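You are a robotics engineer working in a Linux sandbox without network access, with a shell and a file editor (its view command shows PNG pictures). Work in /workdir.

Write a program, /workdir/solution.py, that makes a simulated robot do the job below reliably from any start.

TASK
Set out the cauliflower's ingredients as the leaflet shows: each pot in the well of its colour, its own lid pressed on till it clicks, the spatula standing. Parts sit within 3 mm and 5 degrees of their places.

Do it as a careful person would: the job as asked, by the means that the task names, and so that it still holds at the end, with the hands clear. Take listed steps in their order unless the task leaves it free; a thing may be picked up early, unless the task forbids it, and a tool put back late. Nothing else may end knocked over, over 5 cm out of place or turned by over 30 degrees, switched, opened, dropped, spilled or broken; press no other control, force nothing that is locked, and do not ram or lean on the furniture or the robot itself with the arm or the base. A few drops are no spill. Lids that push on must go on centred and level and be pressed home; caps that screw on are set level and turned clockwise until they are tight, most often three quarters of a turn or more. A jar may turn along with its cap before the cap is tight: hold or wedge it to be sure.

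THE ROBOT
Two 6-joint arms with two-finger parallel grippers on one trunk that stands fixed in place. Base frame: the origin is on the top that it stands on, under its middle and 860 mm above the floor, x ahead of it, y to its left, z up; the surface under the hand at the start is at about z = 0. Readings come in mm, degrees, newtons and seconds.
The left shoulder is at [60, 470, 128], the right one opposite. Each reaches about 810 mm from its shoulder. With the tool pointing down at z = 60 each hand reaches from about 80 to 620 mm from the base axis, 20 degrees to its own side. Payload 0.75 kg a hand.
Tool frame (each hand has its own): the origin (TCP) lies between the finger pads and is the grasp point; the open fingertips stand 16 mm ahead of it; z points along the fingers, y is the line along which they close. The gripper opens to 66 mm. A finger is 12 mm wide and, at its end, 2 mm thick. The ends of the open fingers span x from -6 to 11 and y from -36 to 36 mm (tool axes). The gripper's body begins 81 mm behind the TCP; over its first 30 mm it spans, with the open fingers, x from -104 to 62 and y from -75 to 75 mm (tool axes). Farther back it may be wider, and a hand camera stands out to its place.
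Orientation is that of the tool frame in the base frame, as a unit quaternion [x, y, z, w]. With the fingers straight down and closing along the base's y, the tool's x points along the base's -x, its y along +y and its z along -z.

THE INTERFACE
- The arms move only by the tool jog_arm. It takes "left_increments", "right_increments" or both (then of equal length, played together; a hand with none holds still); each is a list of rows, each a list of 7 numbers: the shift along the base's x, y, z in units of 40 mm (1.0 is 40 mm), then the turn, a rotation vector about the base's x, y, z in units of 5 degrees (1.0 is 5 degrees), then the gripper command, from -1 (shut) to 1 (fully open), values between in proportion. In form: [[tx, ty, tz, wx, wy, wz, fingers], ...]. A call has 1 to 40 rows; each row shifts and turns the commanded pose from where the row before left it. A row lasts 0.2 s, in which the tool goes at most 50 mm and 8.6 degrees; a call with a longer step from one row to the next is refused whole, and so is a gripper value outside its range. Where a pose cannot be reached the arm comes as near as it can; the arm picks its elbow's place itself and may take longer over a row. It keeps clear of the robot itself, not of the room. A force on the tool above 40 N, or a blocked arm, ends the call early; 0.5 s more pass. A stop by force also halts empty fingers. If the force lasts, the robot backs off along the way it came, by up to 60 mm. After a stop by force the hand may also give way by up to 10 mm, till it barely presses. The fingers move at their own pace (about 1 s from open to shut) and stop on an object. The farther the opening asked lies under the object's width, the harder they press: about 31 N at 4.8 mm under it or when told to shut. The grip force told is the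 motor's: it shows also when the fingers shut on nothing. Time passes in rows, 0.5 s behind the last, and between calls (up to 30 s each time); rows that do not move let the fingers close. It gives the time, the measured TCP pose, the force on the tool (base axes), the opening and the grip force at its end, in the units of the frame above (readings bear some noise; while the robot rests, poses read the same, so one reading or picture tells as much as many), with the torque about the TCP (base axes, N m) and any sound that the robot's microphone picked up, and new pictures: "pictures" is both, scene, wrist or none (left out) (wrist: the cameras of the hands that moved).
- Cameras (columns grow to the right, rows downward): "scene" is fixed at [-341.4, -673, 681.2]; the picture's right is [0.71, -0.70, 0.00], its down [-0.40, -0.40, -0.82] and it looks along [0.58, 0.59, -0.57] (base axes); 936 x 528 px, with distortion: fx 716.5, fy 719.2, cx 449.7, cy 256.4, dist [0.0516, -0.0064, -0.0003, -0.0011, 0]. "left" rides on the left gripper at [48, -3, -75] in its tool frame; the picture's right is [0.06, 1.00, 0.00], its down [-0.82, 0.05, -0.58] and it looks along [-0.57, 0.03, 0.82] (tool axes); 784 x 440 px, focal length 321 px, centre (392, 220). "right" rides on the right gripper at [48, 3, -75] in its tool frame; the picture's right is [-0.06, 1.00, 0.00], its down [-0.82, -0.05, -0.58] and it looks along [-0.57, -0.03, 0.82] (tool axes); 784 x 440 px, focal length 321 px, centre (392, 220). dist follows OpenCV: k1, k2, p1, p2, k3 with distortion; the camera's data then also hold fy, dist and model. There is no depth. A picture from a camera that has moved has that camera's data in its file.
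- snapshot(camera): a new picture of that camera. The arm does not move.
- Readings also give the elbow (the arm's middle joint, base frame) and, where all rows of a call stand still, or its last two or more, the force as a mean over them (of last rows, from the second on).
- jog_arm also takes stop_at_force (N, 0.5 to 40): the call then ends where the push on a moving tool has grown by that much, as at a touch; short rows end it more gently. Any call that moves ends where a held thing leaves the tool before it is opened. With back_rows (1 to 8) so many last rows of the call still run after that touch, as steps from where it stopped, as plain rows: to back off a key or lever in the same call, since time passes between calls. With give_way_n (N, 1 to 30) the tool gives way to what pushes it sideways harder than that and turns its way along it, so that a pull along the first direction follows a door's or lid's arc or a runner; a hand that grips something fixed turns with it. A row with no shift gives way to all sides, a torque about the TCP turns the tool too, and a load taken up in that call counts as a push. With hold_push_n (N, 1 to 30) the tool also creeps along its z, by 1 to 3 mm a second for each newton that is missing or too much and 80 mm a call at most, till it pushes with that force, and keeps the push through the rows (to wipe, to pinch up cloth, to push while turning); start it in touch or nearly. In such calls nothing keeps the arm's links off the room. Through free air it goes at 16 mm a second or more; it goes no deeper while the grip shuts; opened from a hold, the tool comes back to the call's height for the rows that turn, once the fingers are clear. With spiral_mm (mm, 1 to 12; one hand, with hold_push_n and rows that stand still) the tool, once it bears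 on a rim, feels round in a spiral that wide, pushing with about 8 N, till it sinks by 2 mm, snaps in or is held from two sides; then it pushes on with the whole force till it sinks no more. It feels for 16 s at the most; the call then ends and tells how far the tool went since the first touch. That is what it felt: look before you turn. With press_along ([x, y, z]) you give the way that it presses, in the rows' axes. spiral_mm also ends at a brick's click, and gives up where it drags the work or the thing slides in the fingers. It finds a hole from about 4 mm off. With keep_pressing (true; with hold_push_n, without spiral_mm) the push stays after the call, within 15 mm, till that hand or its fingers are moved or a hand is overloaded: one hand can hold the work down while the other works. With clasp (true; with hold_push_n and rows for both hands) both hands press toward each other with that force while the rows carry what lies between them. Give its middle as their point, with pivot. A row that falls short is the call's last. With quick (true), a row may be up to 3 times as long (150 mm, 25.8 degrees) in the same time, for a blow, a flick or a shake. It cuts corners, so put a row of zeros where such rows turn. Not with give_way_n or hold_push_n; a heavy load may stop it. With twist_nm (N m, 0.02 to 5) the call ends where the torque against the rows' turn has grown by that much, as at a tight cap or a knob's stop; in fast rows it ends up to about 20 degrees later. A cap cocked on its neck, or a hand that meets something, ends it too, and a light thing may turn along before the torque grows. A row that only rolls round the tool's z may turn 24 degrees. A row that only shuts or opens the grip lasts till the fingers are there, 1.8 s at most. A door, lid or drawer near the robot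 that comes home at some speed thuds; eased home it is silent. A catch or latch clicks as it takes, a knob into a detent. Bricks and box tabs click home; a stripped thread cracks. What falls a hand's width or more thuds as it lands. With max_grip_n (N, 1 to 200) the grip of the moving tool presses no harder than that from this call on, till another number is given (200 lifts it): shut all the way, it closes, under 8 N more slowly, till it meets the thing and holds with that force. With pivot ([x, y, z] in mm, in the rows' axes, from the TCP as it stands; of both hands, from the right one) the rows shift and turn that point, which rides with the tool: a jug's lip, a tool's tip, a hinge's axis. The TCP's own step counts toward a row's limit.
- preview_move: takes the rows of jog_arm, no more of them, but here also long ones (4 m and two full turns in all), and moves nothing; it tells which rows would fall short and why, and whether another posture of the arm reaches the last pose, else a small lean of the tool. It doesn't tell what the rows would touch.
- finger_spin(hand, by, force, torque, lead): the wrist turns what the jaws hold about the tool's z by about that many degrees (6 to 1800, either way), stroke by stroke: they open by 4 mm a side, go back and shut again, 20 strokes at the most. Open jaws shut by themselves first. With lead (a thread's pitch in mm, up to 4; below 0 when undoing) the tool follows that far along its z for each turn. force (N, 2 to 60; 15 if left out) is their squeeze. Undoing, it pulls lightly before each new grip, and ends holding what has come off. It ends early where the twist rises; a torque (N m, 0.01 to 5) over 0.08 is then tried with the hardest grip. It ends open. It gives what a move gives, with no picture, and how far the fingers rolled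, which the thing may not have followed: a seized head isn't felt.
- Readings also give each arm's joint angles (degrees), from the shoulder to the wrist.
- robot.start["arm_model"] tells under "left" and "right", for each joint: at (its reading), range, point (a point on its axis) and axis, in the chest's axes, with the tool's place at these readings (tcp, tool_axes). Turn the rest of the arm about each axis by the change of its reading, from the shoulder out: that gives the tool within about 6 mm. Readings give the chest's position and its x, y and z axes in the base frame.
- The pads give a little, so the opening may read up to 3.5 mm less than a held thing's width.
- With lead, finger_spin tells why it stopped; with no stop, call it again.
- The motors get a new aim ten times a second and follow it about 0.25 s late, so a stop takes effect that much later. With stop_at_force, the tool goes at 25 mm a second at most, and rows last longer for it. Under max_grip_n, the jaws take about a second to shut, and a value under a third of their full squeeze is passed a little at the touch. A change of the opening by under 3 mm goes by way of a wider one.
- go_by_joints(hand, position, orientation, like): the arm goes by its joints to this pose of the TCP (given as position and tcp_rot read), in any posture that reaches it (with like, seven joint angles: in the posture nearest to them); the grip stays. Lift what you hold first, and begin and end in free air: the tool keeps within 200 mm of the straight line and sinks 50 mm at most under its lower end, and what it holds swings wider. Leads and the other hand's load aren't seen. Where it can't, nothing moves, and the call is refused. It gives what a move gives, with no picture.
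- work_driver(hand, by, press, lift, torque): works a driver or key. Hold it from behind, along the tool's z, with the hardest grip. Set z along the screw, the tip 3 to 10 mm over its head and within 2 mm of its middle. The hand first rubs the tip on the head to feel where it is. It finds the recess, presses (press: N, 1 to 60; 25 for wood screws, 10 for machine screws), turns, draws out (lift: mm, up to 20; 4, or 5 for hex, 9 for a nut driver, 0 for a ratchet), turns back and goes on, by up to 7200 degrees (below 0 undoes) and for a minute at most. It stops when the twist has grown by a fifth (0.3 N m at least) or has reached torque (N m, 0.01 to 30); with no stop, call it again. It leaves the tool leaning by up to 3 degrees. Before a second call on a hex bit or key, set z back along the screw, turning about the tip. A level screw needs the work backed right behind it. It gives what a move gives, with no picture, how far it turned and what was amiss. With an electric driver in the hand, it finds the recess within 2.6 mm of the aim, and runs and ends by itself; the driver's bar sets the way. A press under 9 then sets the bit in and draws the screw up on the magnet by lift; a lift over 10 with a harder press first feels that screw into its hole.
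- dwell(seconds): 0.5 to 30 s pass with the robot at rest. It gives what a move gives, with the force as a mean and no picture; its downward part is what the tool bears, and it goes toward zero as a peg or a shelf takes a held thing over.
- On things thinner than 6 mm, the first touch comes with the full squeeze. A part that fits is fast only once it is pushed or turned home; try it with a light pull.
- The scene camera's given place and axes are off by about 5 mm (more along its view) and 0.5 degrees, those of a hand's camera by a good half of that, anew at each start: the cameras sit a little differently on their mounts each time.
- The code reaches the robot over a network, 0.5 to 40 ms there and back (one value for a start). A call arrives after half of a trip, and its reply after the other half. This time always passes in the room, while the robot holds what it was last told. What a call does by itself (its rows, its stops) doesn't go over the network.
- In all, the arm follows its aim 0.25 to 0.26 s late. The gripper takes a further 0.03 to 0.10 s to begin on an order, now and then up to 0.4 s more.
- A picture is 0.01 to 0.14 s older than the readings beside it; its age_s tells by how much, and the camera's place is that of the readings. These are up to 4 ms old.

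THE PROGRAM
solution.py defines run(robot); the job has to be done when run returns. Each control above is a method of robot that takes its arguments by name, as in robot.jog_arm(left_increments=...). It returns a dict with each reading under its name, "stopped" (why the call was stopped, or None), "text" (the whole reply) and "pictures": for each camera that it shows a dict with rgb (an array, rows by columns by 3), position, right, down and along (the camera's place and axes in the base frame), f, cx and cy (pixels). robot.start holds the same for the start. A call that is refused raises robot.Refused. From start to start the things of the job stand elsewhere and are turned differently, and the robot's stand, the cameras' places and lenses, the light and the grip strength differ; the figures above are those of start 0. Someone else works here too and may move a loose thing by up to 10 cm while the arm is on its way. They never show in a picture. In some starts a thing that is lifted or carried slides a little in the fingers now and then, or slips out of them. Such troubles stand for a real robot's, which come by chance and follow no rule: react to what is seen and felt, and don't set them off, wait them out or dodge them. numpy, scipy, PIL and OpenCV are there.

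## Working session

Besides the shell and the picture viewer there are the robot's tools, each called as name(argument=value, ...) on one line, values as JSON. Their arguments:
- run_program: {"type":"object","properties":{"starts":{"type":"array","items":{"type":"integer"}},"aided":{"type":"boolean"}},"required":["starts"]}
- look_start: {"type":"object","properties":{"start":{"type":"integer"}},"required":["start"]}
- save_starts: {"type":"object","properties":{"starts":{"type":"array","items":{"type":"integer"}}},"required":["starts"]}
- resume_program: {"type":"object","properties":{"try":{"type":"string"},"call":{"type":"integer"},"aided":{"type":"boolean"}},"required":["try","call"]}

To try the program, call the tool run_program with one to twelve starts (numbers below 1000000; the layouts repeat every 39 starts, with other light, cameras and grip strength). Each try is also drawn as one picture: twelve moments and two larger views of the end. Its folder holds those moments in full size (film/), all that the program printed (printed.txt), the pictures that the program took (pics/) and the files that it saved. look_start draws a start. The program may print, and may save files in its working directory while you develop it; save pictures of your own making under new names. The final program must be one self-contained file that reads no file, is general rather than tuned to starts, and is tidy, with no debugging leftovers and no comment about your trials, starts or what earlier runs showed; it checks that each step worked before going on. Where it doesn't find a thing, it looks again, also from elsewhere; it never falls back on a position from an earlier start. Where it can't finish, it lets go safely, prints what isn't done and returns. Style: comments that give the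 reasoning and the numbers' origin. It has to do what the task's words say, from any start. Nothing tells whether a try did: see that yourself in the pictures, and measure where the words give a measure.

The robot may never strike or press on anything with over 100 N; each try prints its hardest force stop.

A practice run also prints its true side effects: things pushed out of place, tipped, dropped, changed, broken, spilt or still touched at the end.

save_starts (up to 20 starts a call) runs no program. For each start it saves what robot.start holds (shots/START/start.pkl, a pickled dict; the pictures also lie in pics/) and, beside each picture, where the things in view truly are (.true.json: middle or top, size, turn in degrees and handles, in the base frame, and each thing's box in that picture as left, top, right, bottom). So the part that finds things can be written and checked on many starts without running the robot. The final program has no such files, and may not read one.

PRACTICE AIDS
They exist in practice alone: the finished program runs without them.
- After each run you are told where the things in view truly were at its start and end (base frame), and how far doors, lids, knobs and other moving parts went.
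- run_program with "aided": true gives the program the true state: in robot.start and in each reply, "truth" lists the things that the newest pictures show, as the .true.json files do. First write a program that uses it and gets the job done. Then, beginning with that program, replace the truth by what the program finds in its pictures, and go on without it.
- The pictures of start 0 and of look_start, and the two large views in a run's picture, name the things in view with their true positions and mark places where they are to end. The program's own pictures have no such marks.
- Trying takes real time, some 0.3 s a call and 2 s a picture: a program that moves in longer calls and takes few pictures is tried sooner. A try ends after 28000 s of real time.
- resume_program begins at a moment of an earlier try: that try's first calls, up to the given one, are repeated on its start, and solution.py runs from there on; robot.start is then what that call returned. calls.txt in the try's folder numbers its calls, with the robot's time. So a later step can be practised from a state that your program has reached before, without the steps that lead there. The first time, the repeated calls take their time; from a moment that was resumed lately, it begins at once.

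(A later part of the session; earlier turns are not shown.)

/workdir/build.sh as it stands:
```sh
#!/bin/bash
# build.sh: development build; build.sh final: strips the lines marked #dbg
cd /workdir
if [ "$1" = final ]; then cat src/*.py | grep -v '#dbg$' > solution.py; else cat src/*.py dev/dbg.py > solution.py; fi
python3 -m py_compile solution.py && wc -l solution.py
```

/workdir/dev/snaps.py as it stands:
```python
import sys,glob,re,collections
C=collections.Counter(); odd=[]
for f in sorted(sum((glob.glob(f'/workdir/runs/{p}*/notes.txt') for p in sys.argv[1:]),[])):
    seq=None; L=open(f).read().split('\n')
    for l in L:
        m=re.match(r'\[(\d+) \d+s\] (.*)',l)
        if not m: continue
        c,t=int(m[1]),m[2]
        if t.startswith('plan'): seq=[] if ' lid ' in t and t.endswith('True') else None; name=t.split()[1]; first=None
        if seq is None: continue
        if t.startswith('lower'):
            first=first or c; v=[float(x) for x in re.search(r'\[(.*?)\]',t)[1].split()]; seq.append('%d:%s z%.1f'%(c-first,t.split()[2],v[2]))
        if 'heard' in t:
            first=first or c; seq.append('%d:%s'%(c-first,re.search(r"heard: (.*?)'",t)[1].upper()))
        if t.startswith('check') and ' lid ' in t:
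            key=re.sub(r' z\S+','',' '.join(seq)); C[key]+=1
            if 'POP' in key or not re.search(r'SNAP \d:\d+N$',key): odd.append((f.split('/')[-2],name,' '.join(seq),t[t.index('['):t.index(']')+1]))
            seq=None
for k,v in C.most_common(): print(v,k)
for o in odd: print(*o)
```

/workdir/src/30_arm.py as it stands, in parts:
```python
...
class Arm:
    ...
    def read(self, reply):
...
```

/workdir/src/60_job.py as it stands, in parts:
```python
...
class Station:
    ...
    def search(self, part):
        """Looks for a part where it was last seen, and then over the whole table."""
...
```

```bash
cd /workdir && python3 - <<'E'
import glob,re
for f in sorted(glob.glob('runs/01[67]*/notes.txt')):
    L=open(f).read().split('\n'); out=None
    for i,l in enumerate(L):
        if 'check' in l and ' lid ' in l and 'settle' in L[i+1]:
            s=[l.split()[3]]
            for m in L[i+1:i+14]:
                if 'lower' in m: s.append(m.split()[4]+' '+re.search(r'\[([^\[]*?)\] \[',m[12:])[1].split()[2])
                if 'heard' in m: s.append(re.search(r"heard: (.*?)'",m)[1].upper())
                if 'check' in m: s.append(m[m.index('lid')+4:][:40]); break
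            print(f.split('/')[1],*s)
E
grep -n -A14 "plan purple lid" runs/017_start15/notes.txt | cut -c1-120 | tail -9
```

```text
016_start1 orange SNAP 6N 0.46 1 0.72 0.72 0.42 [0.77 0.08 0.09] [0.41 
016_start9 purple SNAP 6N 0.13 1 0.78 1.82 1.41 [-0.7 -0.87 1.28] [0.06
016_start9 yellow SNAP 6N -0.37 1 0.74 0.94 0.65 [-0.77 -0.06 0.4 ] [ 0.
017_start11 teal SNAP 6N 1.35 1 0.80 2.32 0.69 [ 0.17 -1.81 1.33] [0.2
017_start14 blue SNAP 6N -0.54 1 0.72 1.54 0.86 [ 0.21 -1.24 -0.88] [-0
017_start15 teal SNAP 6N 0.11 1 0.77 0.72 0.60 [ 0.68 0.31 -0.03] [ 0.
017_start15 red SNAP 6N -0.01 1 0.75 1.35 1.77 [ 0.84 0.16 -1.15] [ 1.
017_start16 orange SNAP 6N -0.67 1 0.74 1.31 0.19 [0.01 1.23 0.39] [ 0.14
017_start19 orange SNAP 6N -0.43 1 0.74 1.06 0.22 [-0.08 -0.64 0.86] [ 0.
017_start21 purple SNAP 6N -0.29 1 0.79 1.03 1.63 [-0.61 0.04 0.76] [0.38
017_start21 orange SNAP 6N -0.49 1 0.72 1.63 0.59 [-0. 1.51 0.58] [ 0.57 
017_start34 teal SNAP 6N 0.74 1 0.78 2.31 1.08 [-0.15 -0.26 2.27] [0.5
017_start34 green SNAP 6N 0.14 1 0.79 1.77 1.10 [ 0.4 -0.81 1.47] [0.62
128-[153 377s] gripped 33.10 33.00 [0.29 0.95 1.09]
129-[154 383s] hold 0.73 [ 3.41 -0.2 5.36] moved [-0.02 -0.21 -0. ] 1.10 33.10
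130-[155 385s] settle [-1.29 -1.75 -0.15]
131-[156 386s] settle [ 0.85 -1.5 -0.82]
132-[157 388s] settle [ 1.06 -0.77 -1.24]
133-[158 390s] >> ['heard: snap']
134-[158 390s] lower 0 2N [ 0.48 -0.21 -0.22] [0.14 0.16] [0.1 0.1 9. ]
135-[159 391s] >> ['heard: pop']
136-[160 392s] >> ['heard: snap']
```

```bash
cd /workdir && sed -n 156,162p runs/017_start15/calls.txt; grep "plan purple lid" runs/017_start15/notes.txt | cut -c1-100; cat > solution.py <<'E'
def run(robot):
    def show(tag, r):
        print(tag, r["right_position"], r["right_force"], r["right_width"], [l for l in r["text"].split("\n") if l.startswith(("heard", "stopped"))],
              [(t["name"], t["centre"], t["tilt"], t["foot_top_z"]) for t in r.get("truth") or [] if "purple" in t["name"]])
    show("open", robot.jog_arm(right_increments=[[0, 0, 0, 0, 0, 0, 0.45]] * 2, pictures="wrist"))
    show("shut", robot.jog_arm(right_increments=[[0, 0, 0, 0, 0, 0, -1]] * 4, pictures="wrist"))
    for k in range(4):
        show("up", robot.jog_arm(right_increments=[[0, 0, 0.06, 0, 0, 0, -1]] * 4, pictures="wrist"))
E
```

```text
156 386.4 s jog_arm
157 388.1 s jog_arm
158 389.6 s jog_arm
159 390.6 s jog_arm
160 391.9 s jog_arm
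161 393.6 s jog_arm
162 396.8 s jog_arm
[147 363s] plan purple lid right 0.00 [ 150.9 -361.78 22.7 ] [-0.22 -0.01 -0.98] [ 49.75 -112.97 88.
```

resume_program(try="017_start15", call=160, aided=true)

```text
start 15: the program ran to its end; ended at 400 s after 6 calls; force stops 0; side effects: lid garlic is still touched; picture: runs/018_start15/film.png
truly, at the start (base frame, mm): orange parmesan pot middle [163.0, 344.0, 20.0], turned -77.0 degrees; yellow butter pot middle [367.0, 262.0, 32.0], turned 38.0 degrees; teal oil pot middle [278.0, 377.0, 32.0], turned 60.0 degrees; purple garlic pot middle [146.0, 218.0, 17.0], turned 92.0 degrees; blue salt pot middle [200.0, 415.0, 32.0], turned 91.0 degrees; red pepper pot middle [378.0, 349.0, 32.0], turned -63.0 degrees; green herbs pot middle [295.0, 287.0, 32.0], turned 137.0 degrees; pink mini spatula middle [405.0, -320.0, 75.0], turned -90.0 degrees; orange parmesan lid middle [229.0, -347.0, 20.0], turned -130.0 degrees; yellow butter lid middle [339.0, -330.0, 20.0], turned 28.0 degrees; teal oil lid middle [181.0, -260.0, 16.0], turned 58.0 degrees; purple garlic lid middle [464.0, -312.0, 11.0], turned -12.0 degrees; blue salt lid middle [448.0, -161.0, 20.0], turned 18.0 degrees; red pepper lid middle [385.0, -173.0, 20.0], turned 92.0 degrees; green herbs lid middle [155.0, -190.0, 8.0], turned -25.0 degrees; walnut prep block middle [320.0, 50.0, 30.0], turned -90.0 degrees
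truly, at the end (base frame, mm): orange parmesan pot middle [369.0, 162.0, 52.0], turned -55.0 degrees; yellow butter pot middle [369.0, 82.0, 52.0], turned -18.0 degrees; teal oil pot middle [368.0, 7.0, 52.0], turned 22.0 degrees; purple garlic pot middle [368.0, -67.0, 82.0], turned -87.0 degrees; blue salt pot middle [281.0, 125.0, 52.0], turned 53.0 degrees; red pepper pot middle [281.0, 47.0, 52.0], turned -101.0 degrees; green herbs pot middle [281.0, -24.0, 52.0], turned 122.0 degrees; pink mini spatula middle [405.0, -320.0, 75.0], turned -90.0 degrees; orange parmesan lid middle [229.0, -347.0, 20.0], turned -130.0 degrees; yellow butter lid middle [339.0, -330.0, 20.0], turned 28.0 degrees; teal oil lid middle [181.0, -260.0, 16.0], turned 58.0 degrees; purple garlic lid middle [368.0, -66.0, 105.0], turned 47.0 degrees; blue salt lid middle [448.0, -161.0, 20.0], turned 18.0 degrees; red pepper lid middle [385.0, -173.0, 20.0], turned 92.0 degrees; green herbs lid middle [155.0, -190.0, 8.0], turned -25.0 degrees; walnut prep block middle [320.0, 50.0, 30.0], turned -90.0 degrees
truly, parts that move: hot plate dial turns from 0 (shut) to -240 (open) degrees: -0 at the start, -0 to -0 on the way, -0 at the end
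open [368.4, -57.0, 90.4] [1.0, 0.8, -0.2] 47.2 [] [('purple garlic pot', [369.0, -66.0, 52.0], 0, [32.0, 72.0]), ('purple garlic lid', [369.0, -66.0, 75.0], 0, [67.0, 83.0])]
shut [368.0, -57.4, 90.5] [0.1, 1.0, -0.4] 33.1 [] [('purple garlic pot', [369.0, -66.0, 52.0], 0, [32.0, 72.0]), ('purple garlic lid', [369.0, -66.0, 75.0], 0, [67.0, 83.0])]
up [367.3, -58.1, 94.3] [0.9, 0.8, -3.3] 33.1 [] [('purple garlic pot', [368.0, -67.0, 56.0], 0, [36.0, 76.0]), ('purple garlic lid', [368.0, -67.0, 79.0], 0, [71.0, 88.0])]
up [367.6, -58.0, 101.1] [1.2, 1.3, -1.9] 33.1 [] [('purple garlic pot', [368.0, -67.0, 63.0], 1, [43.0, 83.0]), ('purple garlic lid', [368.0, -67.0, 86.0], 1, [78.0, 95.0])]
up [367.0, -58.6, 109.4] [-0.7, -0.2, -1.6] 33.1 [] [('purple garlic pot', [367.0, -68.0, 71.0], 1, [51.0, 92.0]), ('purple garlic lid', [367.0, -67.0, 95.0], 1, [86.0, 103.0])]
up [367.8, -57.7, 120.0] [-0.1, -0.5, -2.3] 33.1 [] [('purple garlic pot', [368.0, -67.0, 82.0], 1, [61.0, 102.0]), ('purple garlic lid', [368.0, -66.0, 105.0], 1, [97.0, 114.0])]
```

```bash
cd /workdir
./build.sh
```

```text
2060 solution.py
```

run_program(starts=[34,6,10,13,17,18,20,22,24,25,28,37], aided=true)

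```text
start 34: the program ran to its end; ended at 1041 s after 532 calls; force stops 2, the hardest at 46 N; side effects: none; picture: runs/019_start34/film.png
truly, at the start (base frame, mm): orange parmesan pot middle [264.0, 387.0, 32.0], turned 68.0 degrees; yellow butter pot middle [430.0, 314.0, 20.0], turned -24.0 degrees; teal oil pot middle [339.0, 255.0, 32.0], turned -71.0 degrees; purple garlic pot middle [444.0, 109.0, 17.0], turned -90.0 degrees; blue salt pot middle [381.0, 409.0, 32.0], turned -134.0 degrees; red pepper pot middle [165.0, 314.0, 32.0], turned 125.0 degrees; green herbs pot middle [168.0, 240.0, 32.0], turned 100.0 degrees; pink mini spatula middle [355.0, -370.0, 75.0], turned -90.0 degrees; orange parmesan lid middle [97.0, -211.0, 8.0], turned 48.0 degrees; yellow butter lid middle [448.0, -387.0, 8.0], turned -88.0 degrees; teal oil lid middle [236.0, -330.0, 20.0], turned 155.0 degrees; purple garlic lid middle [387.0, -316.0, 20.0], turned -31.0 degrees; blue salt lid middle [176.0, -197.0, 20.0], turned -4.0 degrees; red pepper lid middle [120.0, -342.0, 8.0], turned -74.0 degrees; green herbs lid middle [144.0, -66.0, 20.0], turned -93.0 degrees; walnut prep block middle [270.0, 0.0, 30.0], turned -90.0 degrees
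truly, at the end (base frame, mm): orange parmesan pot middle [319.0, 113.0, 52.0], turned 9.0 degrees; yellow butter pot middle [318.0, 33.0, 52.0], turned -64.0 degrees; teal oil pot middle [318.0, -44.0, 52.0], turned -91.0 degrees; purple garlic pot middle [319.0, -117.0, 52.0], turned 165.0 degrees; blue salt pot middle [230.0, 76.0, 52.0], turned -140.0 degrees; red pepper pot middle [230.0, -4.0, 52.0], turned 110.0 degrees; green herbs pot middle [231.0, -74.0, 52.0], turned 84.0 degrees; pink mini spatula middle [225.0, -132.0, 95.0], turned -91.0 degrees; orange parmesan lid middle [319.0, 113.0, 74.0], turned 58.0 degrees; yellow butter lid middle [318.0, 33.0, 74.0], turned -48.0 degrees; teal oil lid middle [318.0, -44.0, 74.0], turned 175.0 degrees; purple garlic lid middle [319.0, -117.0, 74.0], turned 20.0 degrees; blue salt lid middle [230.0, 76.0, 74.0], turned -2.0 degrees; red pepper lid middle [120.0, -342.0, 8.0], turned -74.0 degrees; green herbs lid middle [231.0, -74.0, 74.0], turned -38.0 degrees; steel pot middle [385.0, 635.0, 139.0], turned -90.0 degrees
truly, parts that move: dial turns from 0 (shut) to 355 (open) degrees: 0 at the start, 0 to 0 on the way, 0 at the end; hot plate dial turns from 0 (shut) to -240 (open) degrees: -0 at the start, -0 to -0 on the way, -0 at the end
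Trouble: the fingers did not get down round the red lid
Trouble: the right arm fell short: stopped in row 3 (right hand): the force on the tool passed its limit at 41 N (the readings are from after the stop); the commanded pose is now the measured one
Trouble: the right arm fell short: stopped in row 3 (right hand): the force on the tool passed its limit at 46 N (the readings are from after the stop); the commanded pose is now the measured one
Trouble: no way to take the red lid from where it is
Trouble: no way to take the red lid from where it is
Trouble: no way to take the red lid from where it is
Trouble: no way to take the red lid from where it is
Trouble: no way to take the red lid from where it is
Not done: red lid

start 6: the program ran to its end; ended at 730 s after 334 calls; force stops 0; side effects: none; picture: runs/019_start6/film.png
truly, at the start (base frame, mm): orange parmesan pot middle [143.0, 282.0, 20.0], turned -39.0 degrees; yellow butter pot middle [447.0, 326.0, 32.0], turned -10.0 degrees; teal oil pot middle [334.0, 147.0, 32.0], turned 108.0 degrees; purple garlic pot middle [470.0, 36.0, 20.0], turned -146.0 degrees; blue salt pot middle [282.0, 333.0, 32.0], turned 150.0 degrees; red pepper pot middle [269.0, 235.0, 32.0], turned -156.0 degrees; green herbs pot middle [478.0, 105.0, 25.0], turned -90.0 degrees; pink mini spatula middle [405.0, -420.0, 75.0], turned -90.0 degrees; orange parmesan lid middle [179.0, -204.0, 16.0], turned -58.0 degrees; yellow butter lid middle [207.0, -426.0, 20.0], turned 5.0 degrees; teal oil lid middle [473.0, -448.0, 8.0], turned 46.0 degrees; purple garlic lid middle [165.0, -280.0, 8.0], turned -46.0 degrees; blue salt lid middle [401.0, -322.0, 20.0], turned 26.0 degrees; red pepper lid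 middle [469.0, -283.0, 8.0], turned -51.0 degrees; green herbs lid middle [278.0, -271.0, 20.0], turned 0.0 degrees; walnut prep block middle [320.0, -50.0, 30.0], turned -90.0 degrees
truly, at the end (base frame, mm): orange parmesan pot middle [369.0, 62.0, 52.0], turned -24.0 degrees; yellow butter pot middle [369.0, -18.0, 52.0], turned -110.0 degrees; teal oil pot middle [368.0, -95.0, 52.0], turned 99.0 degrees; purple garlic pot middle [368.0, -166.0, 52.0], turned -151.0 degrees; blue salt pot middle [281.0, 26.0, 52.0], turned 121.0 degrees; red pepper pot middle [280.0, -54.0, 52.0], turned -166.0 degrees; green herbs pot middle [280.0, -125.0, 52.0], turned 169.0 degrees; pink mini spatula middle [275.0, -183.0, 95.0], turned 90.0 degrees; orange parmesan lid middle [369.0, 62.0, 74.0], turned -5.0 degrees; yellow butter lid middle [369.0, -18.0, 74.0], turned 46.0 degrees; teal oil lid middle [368.0, -95.0, 74.0], turned 71.0 degrees; purple garlic lid middle [368.0, -166.0, 74.0], turned -33.0 degrees; blue salt lid middle [281.0, 25.0, 74.0], turned 36.0 degrees; red pepper lid middle [280.0, -54.0, 74.0], turned 0.0 degrees; green herbs lid middle [280.0, -125.0, 74.0], turned 21.0 degrees; steel pot middle [435.0, 585.0, 139.0], turned -90.0 degrees
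truly, parts that move: hot plate dial turns from 0 (shut) to -240 (open) degrees: -0 at the start, -0 to -0 on the way, -0 at the end
Trouble: the pink spatula is no longer where it was
All parts are in their places.

start 10: the program ran to its end; ended at 677 s after 341 calls; force stops 0; side effects: none; picture: runs/019_start10/film.png
truly, at the start (base frame, mm): orange parmesan pot middle [432.0, 344.0, 32.0], turned -90.0 degrees; yellow butter pot middle [284.0, 244.0, 32.0], turned -54.0 degrees; teal oil pot middle [413.0, 184.0, 32.0], turned -129.0 degrees; purple garlic pot middle [172.0, 300.0, 20.0], turned 138.0 degrees; blue salt pot middle [470.0, 264.0, 26.0], turned 120.0 degrees; red pepper pot middle [147.0, 156.0, 20.0], turned -62.0 degrees; green herbs pot middle [471.0, 94.0, 25.0], turned -56.0 degrees; pink mini spatula middle [405.0, -420.0, 75.0], turned -90.0 degrees; orange parmesan lid middle [235.0, -262.0, 20.0], turned -90.0 degrees; yellow butter lid middle [292.0, -366.0, 20.0], turned -88.0 degrees; teal oil lid middle [488.0, -337.0, 8.0], turned 116.0 degrees; purple garlic lid middle [461.0, -255.0, 14.0], turned 104.0 degrees; blue salt lid middle [202.0, -358.0, 20.0], turned 87.0 degrees; red pepper lid middle [354.0, -278.0, 20.0], turned -14.0 degrees; green herbs lid middle [156.0, -276.0, 8.0], turned 168.0 degrees; walnut prep block middle [320.0, -50.0, 30.0], turned -90.0 degrees
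truly, at the end (base frame, mm): orange parmesan pot middle [369.0, 62.0, 52.0], turned -65.0 degrees; yellow butter pot middle [369.0, -18.0, 52.0], turned -75.0 degrees; teal oil pot middle [368.0, -93.0, 52.0], turned -148.0 degrees; purple garlic pot middle [368.0, -165.0, 52.0], turned 96.0 degrees; blue salt pot middle [281.0, 25.0, 52.0], turned 61.0 degrees; red pepper pot middle [281.0, -54.0, 52.0], turned -52.0 degrees; green herbs pot middle [280.0, -124.0, 52.0], turned -150.0 degrees; pink mini spatula middle [275.0, -182.0, 95.0], turned -90.0 degrees; orange parmesan lid middle [369.0, 62.0, 74.0], turned -90.0 degrees; yellow butter lid middle [369.0, -18.0, 74.0], turned -47.0 degrees; teal oil lid middle [368.0, -93.0, 75.0], turned 151.0 degrees; purple garlic lid middle [369.0, -166.0, 74.0], turned -126.0 degrees; blue salt lid middle [281.0, 25.0, 74.0], turned 107.0 degrees; red pepper lid middle [281.0, -54.0, 74.0], turned 17.0 degrees; green herbs lid middle [280.0, -124.0, 74.0], turned 167.0 degrees; steel pot middle [435.0, 585.0, 139.0], turned -90.0 degrees
truly, parts that move: hot plate dial turns from 0 (shut) to -240 (open) degrees: -0 at the start, -0 to -0 on the way, -0 at the end; dial turns from 0 (shut) to 355 (open) degrees: 0 at the start, 0 to 0 on the way, 0 at the end
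All parts are in their places.

start 13: the program ran to its end; ended at 690 s after 349 calls; force stops 0; side effects: none; picture: runs/019_start13/film.png
truly, at the start (base frame, mm): orange parmesan pot middle [159.0, 296.0, 20.0], turned -172.0 degrees; yellow butter pot middle [374.0, 333.0, 32.0], turned 154.0 degrees; teal oil pot middle [153.0, 211.0, 20.0], turned 156.0 degrees; purple garlic pot middle [471.0, 320.0, 20.0], turned -109.0 degrees; blue salt pot middle [297.0, 384.0, 32.0], turned -36.0 degrees; red pepper pot middle [204.0, 419.0, 32.0], turned -111.0 degrees; green herbs pot middle [386.0, 437.0, 32.0], turned 100.0 degrees; pink mini spatula middle [405.0, -320.0, 75.0], turned -90.0 degrees; orange parmesan lid middle [233.0, -334.0, 20.0], turned 38.0 degrees; yellow butter lid middle [478.0, -212.0, 8.0], turned 35.0 degrees; teal oil lid middle [149.0, -262.0, 8.0], turned 40.0 degrees; purple garlic lid middle [245.0, -163.0, 20.0], turned -142.0 degrees; blue salt lid middle [481.0, -300.0, 8.0], turned 45.0 degrees; red pepper lid middle [379.0, -248.0, 20.0], turned -5.0 degrees; green herbs lid middle [476.0, -118.0, 8.0], turned -180.0 degrees; walnut prep block middle [320.0, 50.0, 30.0], turned -90.0 degrees
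truly, at the end (base frame, mm): orange parmesan pot middle [368.0, 162.0, 52.0], turned -157.0 degrees; yellow butter pot middle [368.0, 82.0, 52.0], turned 130.0 degrees; teal oil pot middle [369.0, 6.0, 52.0], turned 166.0 degrees; purple garlic pot middle [368.0, -66.0, 52.0], turned -149.0 degrees; blue salt pot middle [280.0, 125.0, 52.0], turned -77.0 degrees; red pepper pot middle [280.0, 47.0, 52.0], turned -150.0 degrees; green herbs pot middle [281.0, -25.0, 52.0], turned 21.0 degrees; pink mini spatula middle [276.0, -82.0, 95.0], turned -90.0 degrees; orange parmesan lid middle [368.0, 162.0, 74.0], turned 123.0 degrees; yellow butter lid middle [368.0, 82.0, 74.0], turned 95.0 degrees; teal oil lid middle [369.0, 6.0, 74.0], turned 27.0 degrees; purple garlic lid middle [368.0, -66.0, 74.0], turned -142.0 degrees; blue salt lid middle [280.0, 125.0, 74.0], turned -20.0 degrees; red pepper lid middle [280.0, 47.0, 74.0], turned -33.0 degrees; green herbs lid middle [281.0, -25.0, 74.0], turned -140.0 degrees; small mixing bowl middle [425.0, -485.0, 39.0], turned -90.0 degrees
truly, parts that move: dial turns from 0 (shut) to 355 (open) degrees: 0 at the start, 0 to 0 on the way, 0 at the end; hot plate dial turns from 0 (shut) to -240 (open) degrees: -0 at the start, -0 to -0 on the way, -0 at the end
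All parts are in their places.

start 17: the program ran to its end; ended at 1094 s after 428 calls; force stops 0; side effects: none; picture: runs/019_start17/film.png
truly, at the start (base frame, mm): orange parmesan pot middle [466.0, 168.0, 27.0], turned -114.0 degrees; yellow butter pot middle [229.0, 252.0, 32.0], turned 147.0 degrees; teal oil pot middle [422.0, 400.0, 32.0], turned -33.0 degrees; purple garlic pot middle [491.0, 329.0, 20.0], turned 111.0 degrees; blue salt pot middle [203.0, 368.0, 32.0], turned 16.0 degrees; red pepper pot middle [236.0, 458.0, 32.0], turned 91.0 degrees; green herbs pot middle [368.0, 274.0, 32.0], turned 167.0 degrees; pink mini spatula middle [405.0, -320.0, 75.0], turned -90.0 degrees; orange parmesan lid middle [156.0, -166.0, 8.0], turned -43.0 degrees; yellow butter lid middle [204.0, -309.0, 20.0], turned 69.0 degrees; teal oil lid middle [486.0, -283.0, 8.0], turned -5.0 degrees; purple garlic lid middle [265.0, -173.0, 20.0], turned -154.0 degrees; blue salt lid middle [277.0, -339.0, 20.0], turned -129.0 degrees; red pepper lid middle [229.0, -246.0, 20.0], turned 177.0 degrees; green herbs lid middle [462.0, -189.0, 14.0], turned -113.0 degrees; walnut prep block middle [320.0, 50.0, 30.0], turned -90.0 degrees
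truly, at the end (base frame, mm): orange parmesan pot middle [368.0, 162.0, 52.0], turned -158.0 degrees; yellow butter pot middle [368.0, 82.0, 52.0], turned 152.0 degrees; teal oil pot middle [369.0, 6.0, 52.0], turned -83.0 degrees; purple garlic pot middle [369.0, -66.0, 52.0], turned 46.0 degrees; blue salt pot middle [280.0, 125.0, 52.0], turned -5.0 degrees; red pepper pot middle [281.0, 46.0, 52.0], turned 31.0 degrees; green herbs pot middle [281.0, -24.0, 52.0], turned 136.0 degrees; pink mini spatula middle [275.0, -82.0, 95.0], turned -90.0 degrees; orange parmesan lid middle [156.0, -166.0, 8.0], turned -43.0 degrees; yellow butter lid middle [368.0, 82.0, 74.0], turned 108.0 degrees; teal oil lid middle [369.0, 6.0, 74.0], turned 66.0 degrees; purple garlic lid middle [369.0, -66.0, 74.0], turned -158.0 degrees; blue salt lid middle [280.0, 125.0, 74.0], turned -53.0 degrees; red pepper lid middle [281.0, 46.0, 74.0], turned -173.0 degrees; green herbs lid middle [281.0, -24.0, 74.0], turned 132.0 degrees; teaspoon middle [275.0, -480.0, 7.0], turned -86.0 degrees
truly, parts that move: dial turns from 0 (shut) to 355 (open) degrees: 0 at the start, 0 to 0 on the way, 0 at the end; hot plate dial turns from 0 (shut) to -240 (open) degrees: -0 at the start, -0 to -0 on the way, -0 at the end
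Trouble: the purple pot is no longer where it was
Trouble: no clear way for the arm
Trouble: no clear way for the arm
Trouble: no clear way for the arm
Trouble: no clear way for the arm
Trouble: no clear way for the arm
Trouble: no clear way for the arm
Trouble: no clear way for the arm
Not done: orange lid

start 18: the program ran to its end; ended at 628 s after 295 calls; force stops 0; side effects: none; picture: runs/019_start18/film.png
truly, at the start (base frame, mm): orange parmesan pot middle [402.0, 287.0, 32.0], turned -28.0 degrees; yellow butter pot middle [136.0, 206.0, 20.0], turned 166.0 degrees; teal oil pot middle [472.0, 201.0, 25.0], turned 81.0 degrees; purple garlic pot middle [442.0, 357.0, 32.0], turned 92.0 degrees; blue salt pot middle [267.0, 338.0, 32.0], turned -177.0 degrees; red pepper pot middle [400.0, 419.0, 32.0], turned 63.0 degrees; green herbs pot middle [168.0, 355.0, 24.0], turned 0.0 degrees; pink mini spatula middle [405.0, -320.0, 75.0], turned -90.0 degrees; orange parmesan lid middle [165.0, -91.0, 11.0], turned -163.0 degrees; yellow butter lid middle [155.0, -258.0, 8.0], turned 40.0 degrees; teal oil lid middle [316.0, -228.0, 20.0], turned 59.0 degrees; purple garlic lid middle [462.0, -69.0, 13.0], turned 30.0 degrees; blue salt lid middle [504.0, -317.0, 8.0], turned -31.0 degrees; red pepper lid middle [286.0, -322.0, 20.0], turned -147.0 degrees; green herbs lid middle [448.0, -184.0, 20.0], turned 50.0 degrees; walnut prep block middle [320.0, 50.0, 30.0], turned -90.0 degrees
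truly, at the end (base frame, mm): orange parmesan pot middle [369.0, 162.0, 52.0], turned -42.0 degrees; yellow butter pot middle [368.0, 83.0, 52.0], turned -169.0 degrees; teal oil pot middle [368.0, 6.0, 52.0], turned 30.0 degrees; purple garlic pot middle [368.0, -65.0, 52.0], turned 53.0 degrees; blue salt pot middle [281.0, 125.0, 52.0], turned 153.0 degrees; red pepper pot middle [280.0, 46.0, 52.0], turned 63.0 degrees; green herbs pot middle [279.0, -26.0, 52.0], turned -62.0 degrees; pink mini spatula middle [275.0, -82.0, 95.0], turned -90.0 degrees; orange parmesan lid middle [369.0, 162.0, 74.0], turned 173.0 degrees; yellow butter lid middle [368.0, 83.0, 74.0], turned 71.0 degrees; teal oil lid middle [368.0, 6.0, 74.0], turned 79.0 degrees; purple garlic lid middle [368.0, -65.0, 74.0], turned 136.0 degrees; blue salt lid middle [281.0, 125.0, 74.0], turned -56.0 degrees; red pepper lid middle [280.0, 46.0, 74.0], turned -117.0 degrees; green herbs lid middle [279.0, -26.0, 74.0], turned 71.0 degrees; small mixing bowl middle [425.0, -485.0, 39.0], turned -90.0 degrees
truly, parts that move: dial turns from 0 (shut) to 355 (open) degrees: 0 at the start, 0 to 0 on the way, 0 at the end; hot plate dial turns from 0 (shut) to -240 (open) degrees: -0 at the start, -0 to -0 on the way, -0 at the end
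All parts are in their places.

start 20: the program ran to its end; ended at 111 s after 39 calls; force stops 0; side effects: none; picture: runs/019_start20/film.png
truly, at the start (base frame, mm): orange parmesan pot middle [121.0, 231.0, 27.0], turned -101.0 degrees; yellow butter pot middle [422.0, 300.0, 25.0], turned -98.0 degrees; teal oil pot middle [206.0, 503.0, 32.0], turned -40.0 degrees; purple garlic pot middle [264.0, 322.0, 32.0], turned 180.0 degrees; blue salt pot middle [339.0, 324.0, 32.0], turned -83.0 degrees; red pepper pot middle [423.0, 158.0, 20.0], turned -173.0 degrees; green herbs pot middle [421.0, 241.0, 24.0], turned 77.0 degrees; pink mini spatula middle [355.0, -270.0, 75.0], turned -90.0 degrees; orange parmesan lid middle [87.0, -87.0, 8.0], turned -178.0 degrees; yellow butter lid middle [409.0, -256.0, 16.0], turned 170.0 degrees; teal oil lid middle [121.0, -167.0, 11.0], turned -4.0 degrees; purple garlic lid middle [189.0, -244.0, 20.0], turned 31.0 degrees; blue salt lid middle [299.0, -253.0, 20.0], turned -127.0 degrees; red pepper lid middle [125.0, -255.0, 11.0], turned -108.0 degrees; green herbs lid middle [189.0, -180.0, 20.0], turned -110.0 degrees; walnut prep block middle [270.0, 100.0, 30.0], turned -90.0 degrees
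truly, at the end (base frame, mm): orange parmesan pot middle [121.0, 231.0, 27.0], turned -101.0 degrees; yellow butter pot middle [422.0, 300.0, 25.0], turned -98.0 degrees; teal oil pot middle [206.0, 503.0, 32.0], turned -40.0 degrees; purple garlic pot middle [264.0, 322.0, 32.0], turned 180.0 degrees; blue salt pot middle [339.0, 324.0, 32.0], turned -83.0 degrees; red pepper pot middle [423.0, 158.0, 20.0], turned -173.0 degrees; green herbs pot middle [421.0, 241.0, 24.0], turned 77.0 degrees; pink mini spatula middle [355.0, -270.0, 75.0], turned -90.0 degrees; orange parmesan lid middle [87.0, -87.0, 8.0], turned -178.0 degrees; yellow butter lid middle [409.0, -256.0, 16.0], turned 170.0 degrees; teal oil lid middle [121.0, -167.0, 11.0], turned -4.0 degrees; purple garlic lid middle [189.0, -244.0, 20.0], turned 31.0 degrees; blue salt lid middle [299.0, -253.0, 20.0], turned -127.0 degrees; red pepper lid middle [125.0, -255.0, 11.0], turned -108.0 degrees; green herbs lid middle [189.0, -180.0, 20.0], turned -110.0 degrees; small mixing bowl middle [375.0, -435.0, 39.0], turned -90.0 degrees
Trouble: no clear way for the arm
Trouble: no clear way for the arm
Trouble: no clear way for the arm
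Not done: purple pot, teal pot, yellow pot, orange pot, green pot, red pot, blue pot, purple lid, teal lid, yellow lid, orange lid, green lid, red lid, blue lid, pink spatula

start 22: the program ran to its end; ended at 608 s after 300 calls; force stops 0; side effects: none; picture: runs/019_start22/film.png
truly, at the start (base frame, mm): orange parmesan pot middle [245.0, 210.0, 32.0], turned 64.0 degrees; yellow butter pot middle [349.0, 257.0, 32.0], turned 47.0 degrees; teal oil pot middle [91.0, 307.0, 20.0], turned 19.0 degrees; purple garlic pot middle [418.0, 223.0, 20.0], turned 149.0 degrees; blue salt pot middle [114.0, 235.0, 20.0], turned -120.0 degrees; red pepper pot middle [299.0, 346.0, 32.0], turned -11.0 degrees; green herbs pot middle [432.0, 116.0, 20.0], turned 85.0 degrees; pink mini spatula middle [355.0, -370.0, 75.0], turned -90.0 degrees; orange parmesan lid middle [345.0, -211.0, 20.0], turned 162.0 degrees; yellow butter lid middle [434.0, -264.0, 8.0], turned -86.0 degrees; teal oil lid middle [239.0, -282.0, 20.0], turned -5.0 degrees; purple garlic lid middle [421.0, -354.0, 8.0], turned -69.0 degrees; red pepper lid middle [143.0, -131.0, 20.0], turned 79.0 degrees; green herbs lid middle [117.0, -238.0, 8.0], turned 174.0 degrees; walnut prep block middle [270.0, 0.0, 30.0], turned -90.0 degrees; ingredient board middle [270.0, 0.0, 17.0], turned -90.0 degrees
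truly, at the end (base frame, mm): orange parmesan pot middle [318.0, 112.0, 52.0], turned 52.0 degrees; yellow butter pot middle [318.0, 33.0, 52.0], turned 27.0 degrees; teal oil pot middle [318.0, -43.0, 52.0], turned 47.0 degrees; purple garlic pot middle [319.0, -116.0, 52.0], turned 110.0 degrees; blue salt pot middle [229.0, 75.0, 52.0], turned -100.0 degrees; red pepper pot middle [230.0, -3.0, 52.0], turned -56.0 degrees; green herbs pot middle [231.0, -75.0, 52.0], turned 50.0 degrees; pink mini spatula middle [225.0, -133.0, 95.0], turned -88.0 degrees; orange parmesan lid middle [318.0, 112.0, 74.0], turned -149.0 degrees; yellow butter lid middle [318.0, 33.0, 74.0], turned -57.0 degrees; teal oil lid middle [318.0, -43.0, 74.0], turned 5.0 degrees; purple garlic lid middle [319.0, -116.0, 74.0], turned 11.0 degrees; blue salt lid middle [229.0, 75.0, 74.0], turned 20.0 degrees; red pepper lid middle [230.0, -3.0, 74.0], turned 134.0 degrees; green herbs lid middle [231.0, -75.0, 74.0], turned -155.0 degrees; steel pot middle [385.0, 635.0, 139.0], turned -90.0 degrees
truly, parts that move: hot plate dial turns from 0 (shut) to -240 (open) degrees: -0 at the start, -0 to -0 on the way, -0 at the end
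Trouble: the teal pot is no longer where it was
All parts are in their places.

start 24: the program ran to its end; ended at 709 s after 326 calls; force stops 0; side effects: none; picture: runs/019_start24/film.png
truly, at the start (base frame, mm): orange parmesan pot middle [193.0, 336.0, 32.0], turned -106.0 degrees; yellow butter pot middle [88.0, 169.0, 20.0], turned -151.0 degrees; teal oil pot middle [394.0, 349.0, 32.0], turned -87.0 degrees; purple garlic pot middle [422.0, 60.0, 24.0], turned -133.0 degrees; blue salt pot middle [213.0, 200.0, 32.0], turned -37.0 degrees; red pepper pot middle [426.0, 282.0, 20.0], turned 118.0 degrees; green herbs pot middle [333.0, 376.0, 32.0], turned 164.0 degrees; pink mini spatula middle [355.0, -370.0, 75.0], turned -90.0 degrees; yellow butter lid middle [335.0, -281.0, 20.0], turned 173.0 degrees; teal oil lid middle [202.0, -365.0, 20.0], turned 114.0 degrees; purple garlic lid middle [396.0, -120.0, 20.0], turned 12.0 degrees; blue salt lid middle [161.0, -253.0, 20.0], turned -139.0 degrees; red pepper lid middle [95.0, -197.0, 8.0], turned 3.0 degrees; green herbs lid middle [441.0, -373.0, 8.0], turned -125.0 degrees; walnut prep block middle [270.0, 0.0, 30.0], turned -90.0 degrees; ingredient board middle [270.0, 0.0, 17.0], turned -90.0 degrees
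truly, at the end (base frame, mm): orange parmesan pot middle [319.0, 113.0, 52.0], turned -125.0 degrees; yellow butter pot middle [319.0, 33.0, 52.0], turned -131.0 degrees; teal oil pot middle [318.0, -43.0, 52.0], turned -139.0 degrees; purple garlic pot middle [318.0, -115.0, 52.0], turned 165.0 degrees; blue salt pot middle [230.0, 76.0, 52.0], turned -38.0 degrees; red pepper pot middle [231.0, -4.0, 52.0], turned 70.0 degrees; green herbs pot middle [230.0, -74.0, 52.0], turned 70.0 degrees; pink mini spatula middle [225.0, -132.0, 95.0], turned -91.0 degrees; orange parmesan lid middle [319.0, 113.0, 74.0], turned -120.0 degrees; yellow butter lid middle [319.0, 33.0, 74.0], turned 163.0 degrees; teal oil lid middle [318.0, -43.0, 74.0], turned 131.0 degrees; purple garlic lid middle [318.0, -115.0, 74.0], turned 50.0 degrees; blue salt lid middle [230.0, 76.0, 74.0], turned -123.0 degrees; red pepper lid middle [231.0, -3.0, 74.0], turned -2.0 degrees; green herbs lid middle [230.0, -74.0, 74.0], turned -94.0 degrees; steel pot middle [385.0, 635.0, 139.0], turned -90.0 degrees
truly, parts that move: hot plate dial turns from 0 (shut) to -240 (open) degrees: -0 at the start, -0 to -0 on the way, -0 at the end; dial turns from 0 (shut) to 355 (open) degrees: 0 at the start, 0 to 0 on the way, 0 at the end
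Trouble: the left arm fell short: stopped in row 10 (left hand): the held thing left the tool; the commanded pose is now the measured one
Trouble: the left arm fell short: stopped in row 8 (left hand): the held thing left the tool; the commanded pose is now the measured one
All parts are in their places.

start 25: the program ran to its end; ended at 894 s after 456 calls; force stops 2, the hardest at 44 N; side effects: none; picture: runs/019_start25/film.png
truly, at the start (base frame, mm): orange parmesan pot middle [161.0, 106.0, 20.0], turned -168.0 degrees; yellow butter pot middle [175.0, 261.0, 27.0], turned 101.0 degrees; teal oil pot middle [336.0, 198.0, 32.0], turned 98.0 degrees; purple garlic pot middle [430.0, 226.0, 32.0], turned 150.0 degrees; blue salt pot middle [249.0, 283.0, 32.0], turned 78.0 degrees; red pepper pot middle [448.0, 295.0, 32.0], turned -108.0 degrees; green herbs pot middle [389.0, 327.0, 32.0], turned -86.0 degrees; pink mini spatula middle [405.0, -420.0, 75.0], turned -90.0 degrees; orange parmesan lid middle [321.0, -421.0, 20.0], turned 122.0 degrees; yellow butter lid middle [141.0, -274.0, 8.0], turned 41.0 degrees; teal oil lid middle [303.0, -327.0, 20.0], turned 111.0 degrees; purple garlic lid middle [418.0, -287.0, 20.0], turned 93.0 degrees; blue salt lid middle [171.0, -360.0, 11.0], turned -70.0 degrees; red pepper lid middle [459.0, -400.0, 14.0], turned -135.0 degrees; green herbs lid middle [137.0, -203.0, 8.0], turned -32.0 degrees; walnut prep block middle [320.0, -50.0, 30.0], turned -90.0 degrees
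truly, at the end (base frame, mm): orange parmesan pot middle [360.0, 59.0, 52.0], turned -150.0 degrees; yellow butter pot middle [360.0, -22.0, 52.0], turned 52.0 degrees; teal oil pot middle [357.0, -97.0, 52.0], turned 117.0 degrees; purple garlic pot middle [355.0, -170.0, 52.0], turned 84.0 degrees; blue salt pot middle [272.0, 23.0, 52.0], turned 66.0 degrees; red pepper pot middle [270.0, -55.0, 52.0], turned -145.0 degrees; green herbs pot middle [269.0, -127.0, 52.0], turned -173.0 degrees; pink mini spatula middle [261.0, -184.0, 95.0], turned -91.0 degrees; orange parmesan lid middle [360.0, 59.0, 74.0], turned 171.0 degrees; yellow butter lid middle [360.0, -22.0, 74.0], turned 29.0 degrees; teal oil lid middle [357.0, -97.0, 74.0], turned 125.0 degrees; purple garlic lid middle [355.0, -170.0, 74.0], turned 107.0 degrees; blue salt lid middle [272.0, 23.0, 74.0], turned 28.0 degrees; red pepper lid middle [270.0, -55.0, 74.0], turned -46.0 degrees; green herbs lid middle [269.0, -127.0, 74.0], turned -43.0 degrees; steel pot middle [435.0, 585.0, 139.0], turned -90.0 degrees
truly, parts that move: hot plate dial turns from 0 (shut) to -240 (open) degrees: -0 at the start, -0 to -0 on the way, -0 at the end
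Trouble: the red lid does not go in
Trouble: the right arm fell short: stopped in row 3 (right hand): the force on the tool passed its limit at 44 N (the readings are from after the stop); the commanded pose is now the measured one
Trouble: the right arm fell short: stopped in row 1 (right hand): the force on the tool passed its limit at 40 N (the readings are from after the stop); the commanded pose is now the measured one
Trouble: the fingers did not get down round the blue lid
All parts are in their places.

start 28: the program ran to its end; ended at 779 s after 335 calls; force stops 0; side effects: none; picture: runs/019_start28/film.png
truly, at the start (base frame, mm): orange parmesan pot middle [287.0, 326.0, 32.0], turned 75.0 degrees; yellow butter pot middle [150.0, 273.0, 20.0], turned 33.0 degrees; teal oil pot middle [502.0, 300.0, 20.0], turned -97.0 degrees; purple garlic pot middle [392.0, 410.0, 32.0], turned 148.0 degrees; blue salt pot middle [314.0, 431.0, 32.0], turned -1.0 degrees; red pepper pot middle [488.0, 259.0, 17.0], turned -83.0 degrees; green herbs pot middle [224.0, 452.0, 32.0], turned 169.0 degrees; pink mini spatula middle [405.0, -320.0, 75.0], turned -90.0 degrees; orange parmesan lid middle [184.0, -156.0, 18.0], turned 4.0 degrees; yellow butter lid middle [241.0, -359.0, 20.0], turned 62.0 degrees; teal oil lid middle [211.0, -236.0, 20.0], turned 147.0 degrees; purple garlic lid middle [460.0, -219.0, 14.0], turned -92.0 degrees; blue salt lid middle [311.0, -223.0, 20.0], turned 26.0 degrees; red pepper lid middle [353.0, -156.0, 20.0], turned -15.0 degrees; walnut prep block middle [320.0, 50.0, 30.0], turned -90.0 degrees; ingredient board middle [320.0, 50.0, 17.0], turned -90.0 degrees
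truly, at the end (base frame, mm): orange parmesan pot middle [368.0, 162.0, 52.0], turned 60.0 degrees; yellow butter pot middle [368.0, 82.0, 52.0], turned 49.0 degrees; teal oil pot middle [369.0, 7.0, 52.0], turned -86.0 degrees; purple garlic pot middle [368.0, -65.0, 52.0], turned 67.0 degrees; blue salt pot middle [281.0, 126.0, 52.0], turned -63.0 degrees; red pepper pot middle [281.0, 47.0, 52.0], turned 14.0 degrees; green herbs pot middle [281.0, -25.0, 52.0], turned 119.0 degrees; pink mini spatula middle [275.0, -82.0, 95.0], turned -89.0 degrees; orange parmesan lid middle [368.0, 163.0, 75.0], turned 97.0 degrees; yellow butter lid middle [368.0, 82.0, 74.0], turned 113.0 degrees; teal oil lid middle [369.0, 7.0, 74.0], turned 147.0 degrees; purple garlic lid middle [368.0, -65.0, 74.0], turned -48.0 degrees; blue salt lid middle [281.0, 126.0, 74.0], turned 82.0 degrees; red pepper lid middle [281.0, 47.0, 74.0], turned -5.0 degrees; green herbs lid middle [281.0, -25.0, 74.0], turned 140.0 degrees; teaspoon middle [275.0, -480.0, 7.0], turned -86.0 degrees
truly, parts that move: hot plate dial turns from 0 (shut) to -240 (open) degrees: -0 at the start, -0 to -0 on the way, -0 at the end; dial turns from 0 (shut) to 355 (open) degrees: 0 at the start, 0 to 0 on the way, 0 at the end
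All parts are in their places.

start 37: the program ran to its end; ended at 652 s after 328 calls; force stops 0; side effects: none; picture: runs/019_start37/film.png
truly, at the start (base frame, mm): orange parmesan pot middle [234.0, 401.0, 32.0], turned -128.0 degrees; yellow butter pot middle [375.0, 94.0, 25.0], turned -12.0 degrees; teal oil pot middle [340.0, 210.0, 32.0], turned -75.0 degrees; purple garlic pot middle [65.0, 207.0, 20.0], turned 114.0 degrees; blue salt pot middle [371.0, 308.0, 26.0], turned -47.0 degrees; red pepper pot middle [98.0, 338.0, 32.0], turned -124.0 degrees; green herbs pot middle [186.0, 211.0, 32.0], turned 99.0 degrees; pink mini spatula middle [305.0, -370.0, 75.0], turned -90.0 degrees; orange parmesan lid middle [329.0, -210.0, 20.0], turned 115.0 degrees; yellow butter lid middle [194.0, -397.0, 20.0], turned 65.0 degrees; teal oil lid middle [364.0, -358.0, 14.0], turned -168.0 degrees; purple garlic lid middle [215.0, -294.0, 20.0], turned 9.0 degrees; blue salt lid middle [99.0, -278.0, 20.0], turned 81.0 degrees; red pepper lid middle [375.0, -295.0, 8.0], turned -88.0 degrees; green herbs lid middle [61.0, -184.0, 8.0], turned 161.0 degrees; ingredient leaflet middle [510.0, 0.0, 133.0], turned -90.0 degrees
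truly, at the end (base frame, mm): orange parmesan pot middle [269.0, 113.0, 52.0], turned 176.0 degrees; yellow butter pot middle [268.0, 33.0, 52.0], turned -71.0 degrees; teal oil pot middle [268.0, -43.0, 52.0], turned -108.0 degrees; purple garlic pot middle [268.0, -116.0, 52.0], turned 136.0 degrees; blue salt pot middle [180.0, 75.0, 52.0], turned -110.0 degrees; red pepper pot middle [180.0, -5.0, 52.0], turned -119.0 degrees; green herbs pot middle [180.0, -74.0, 52.0], turned 94.0 degrees; pink mini spatula middle [175.0, -133.0, 95.0], turned -91.0 degrees; orange parmesan lid middle [269.0, 113.0, 74.0], turned 151.0 degrees; yellow butter lid middle [268.0, 33.0, 74.0], turned 85.0 degrees; teal oil lid middle [268.0, -43.0, 74.0], turned -108.0 degrees; purple garlic lid middle [267.0, -116.0, 74.0], turned 16.0 degrees; blue salt lid middle [180.0, 75.0, 74.0], turned 76.0 degrees; red pepper lid middle [180.0, -5.0, 74.0], turned -33.0 degrees; green herbs lid middle [180.0, -74.0, 74.0], turned -174.0 degrees; steel pot middle [335.0, 635.0, 139.0], turned -90.0 degrees
truly, parts that move: hot plate dial turns from 0 (shut) to -240 (open) degrees: -0 at the start, -0 to -0 on the way, -0 at the end; dial turns from 0 (shut) to 355 (open) degrees: 0 at the start, 0 to 0 on the way, 0 at the end
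All parts are in their places.
```

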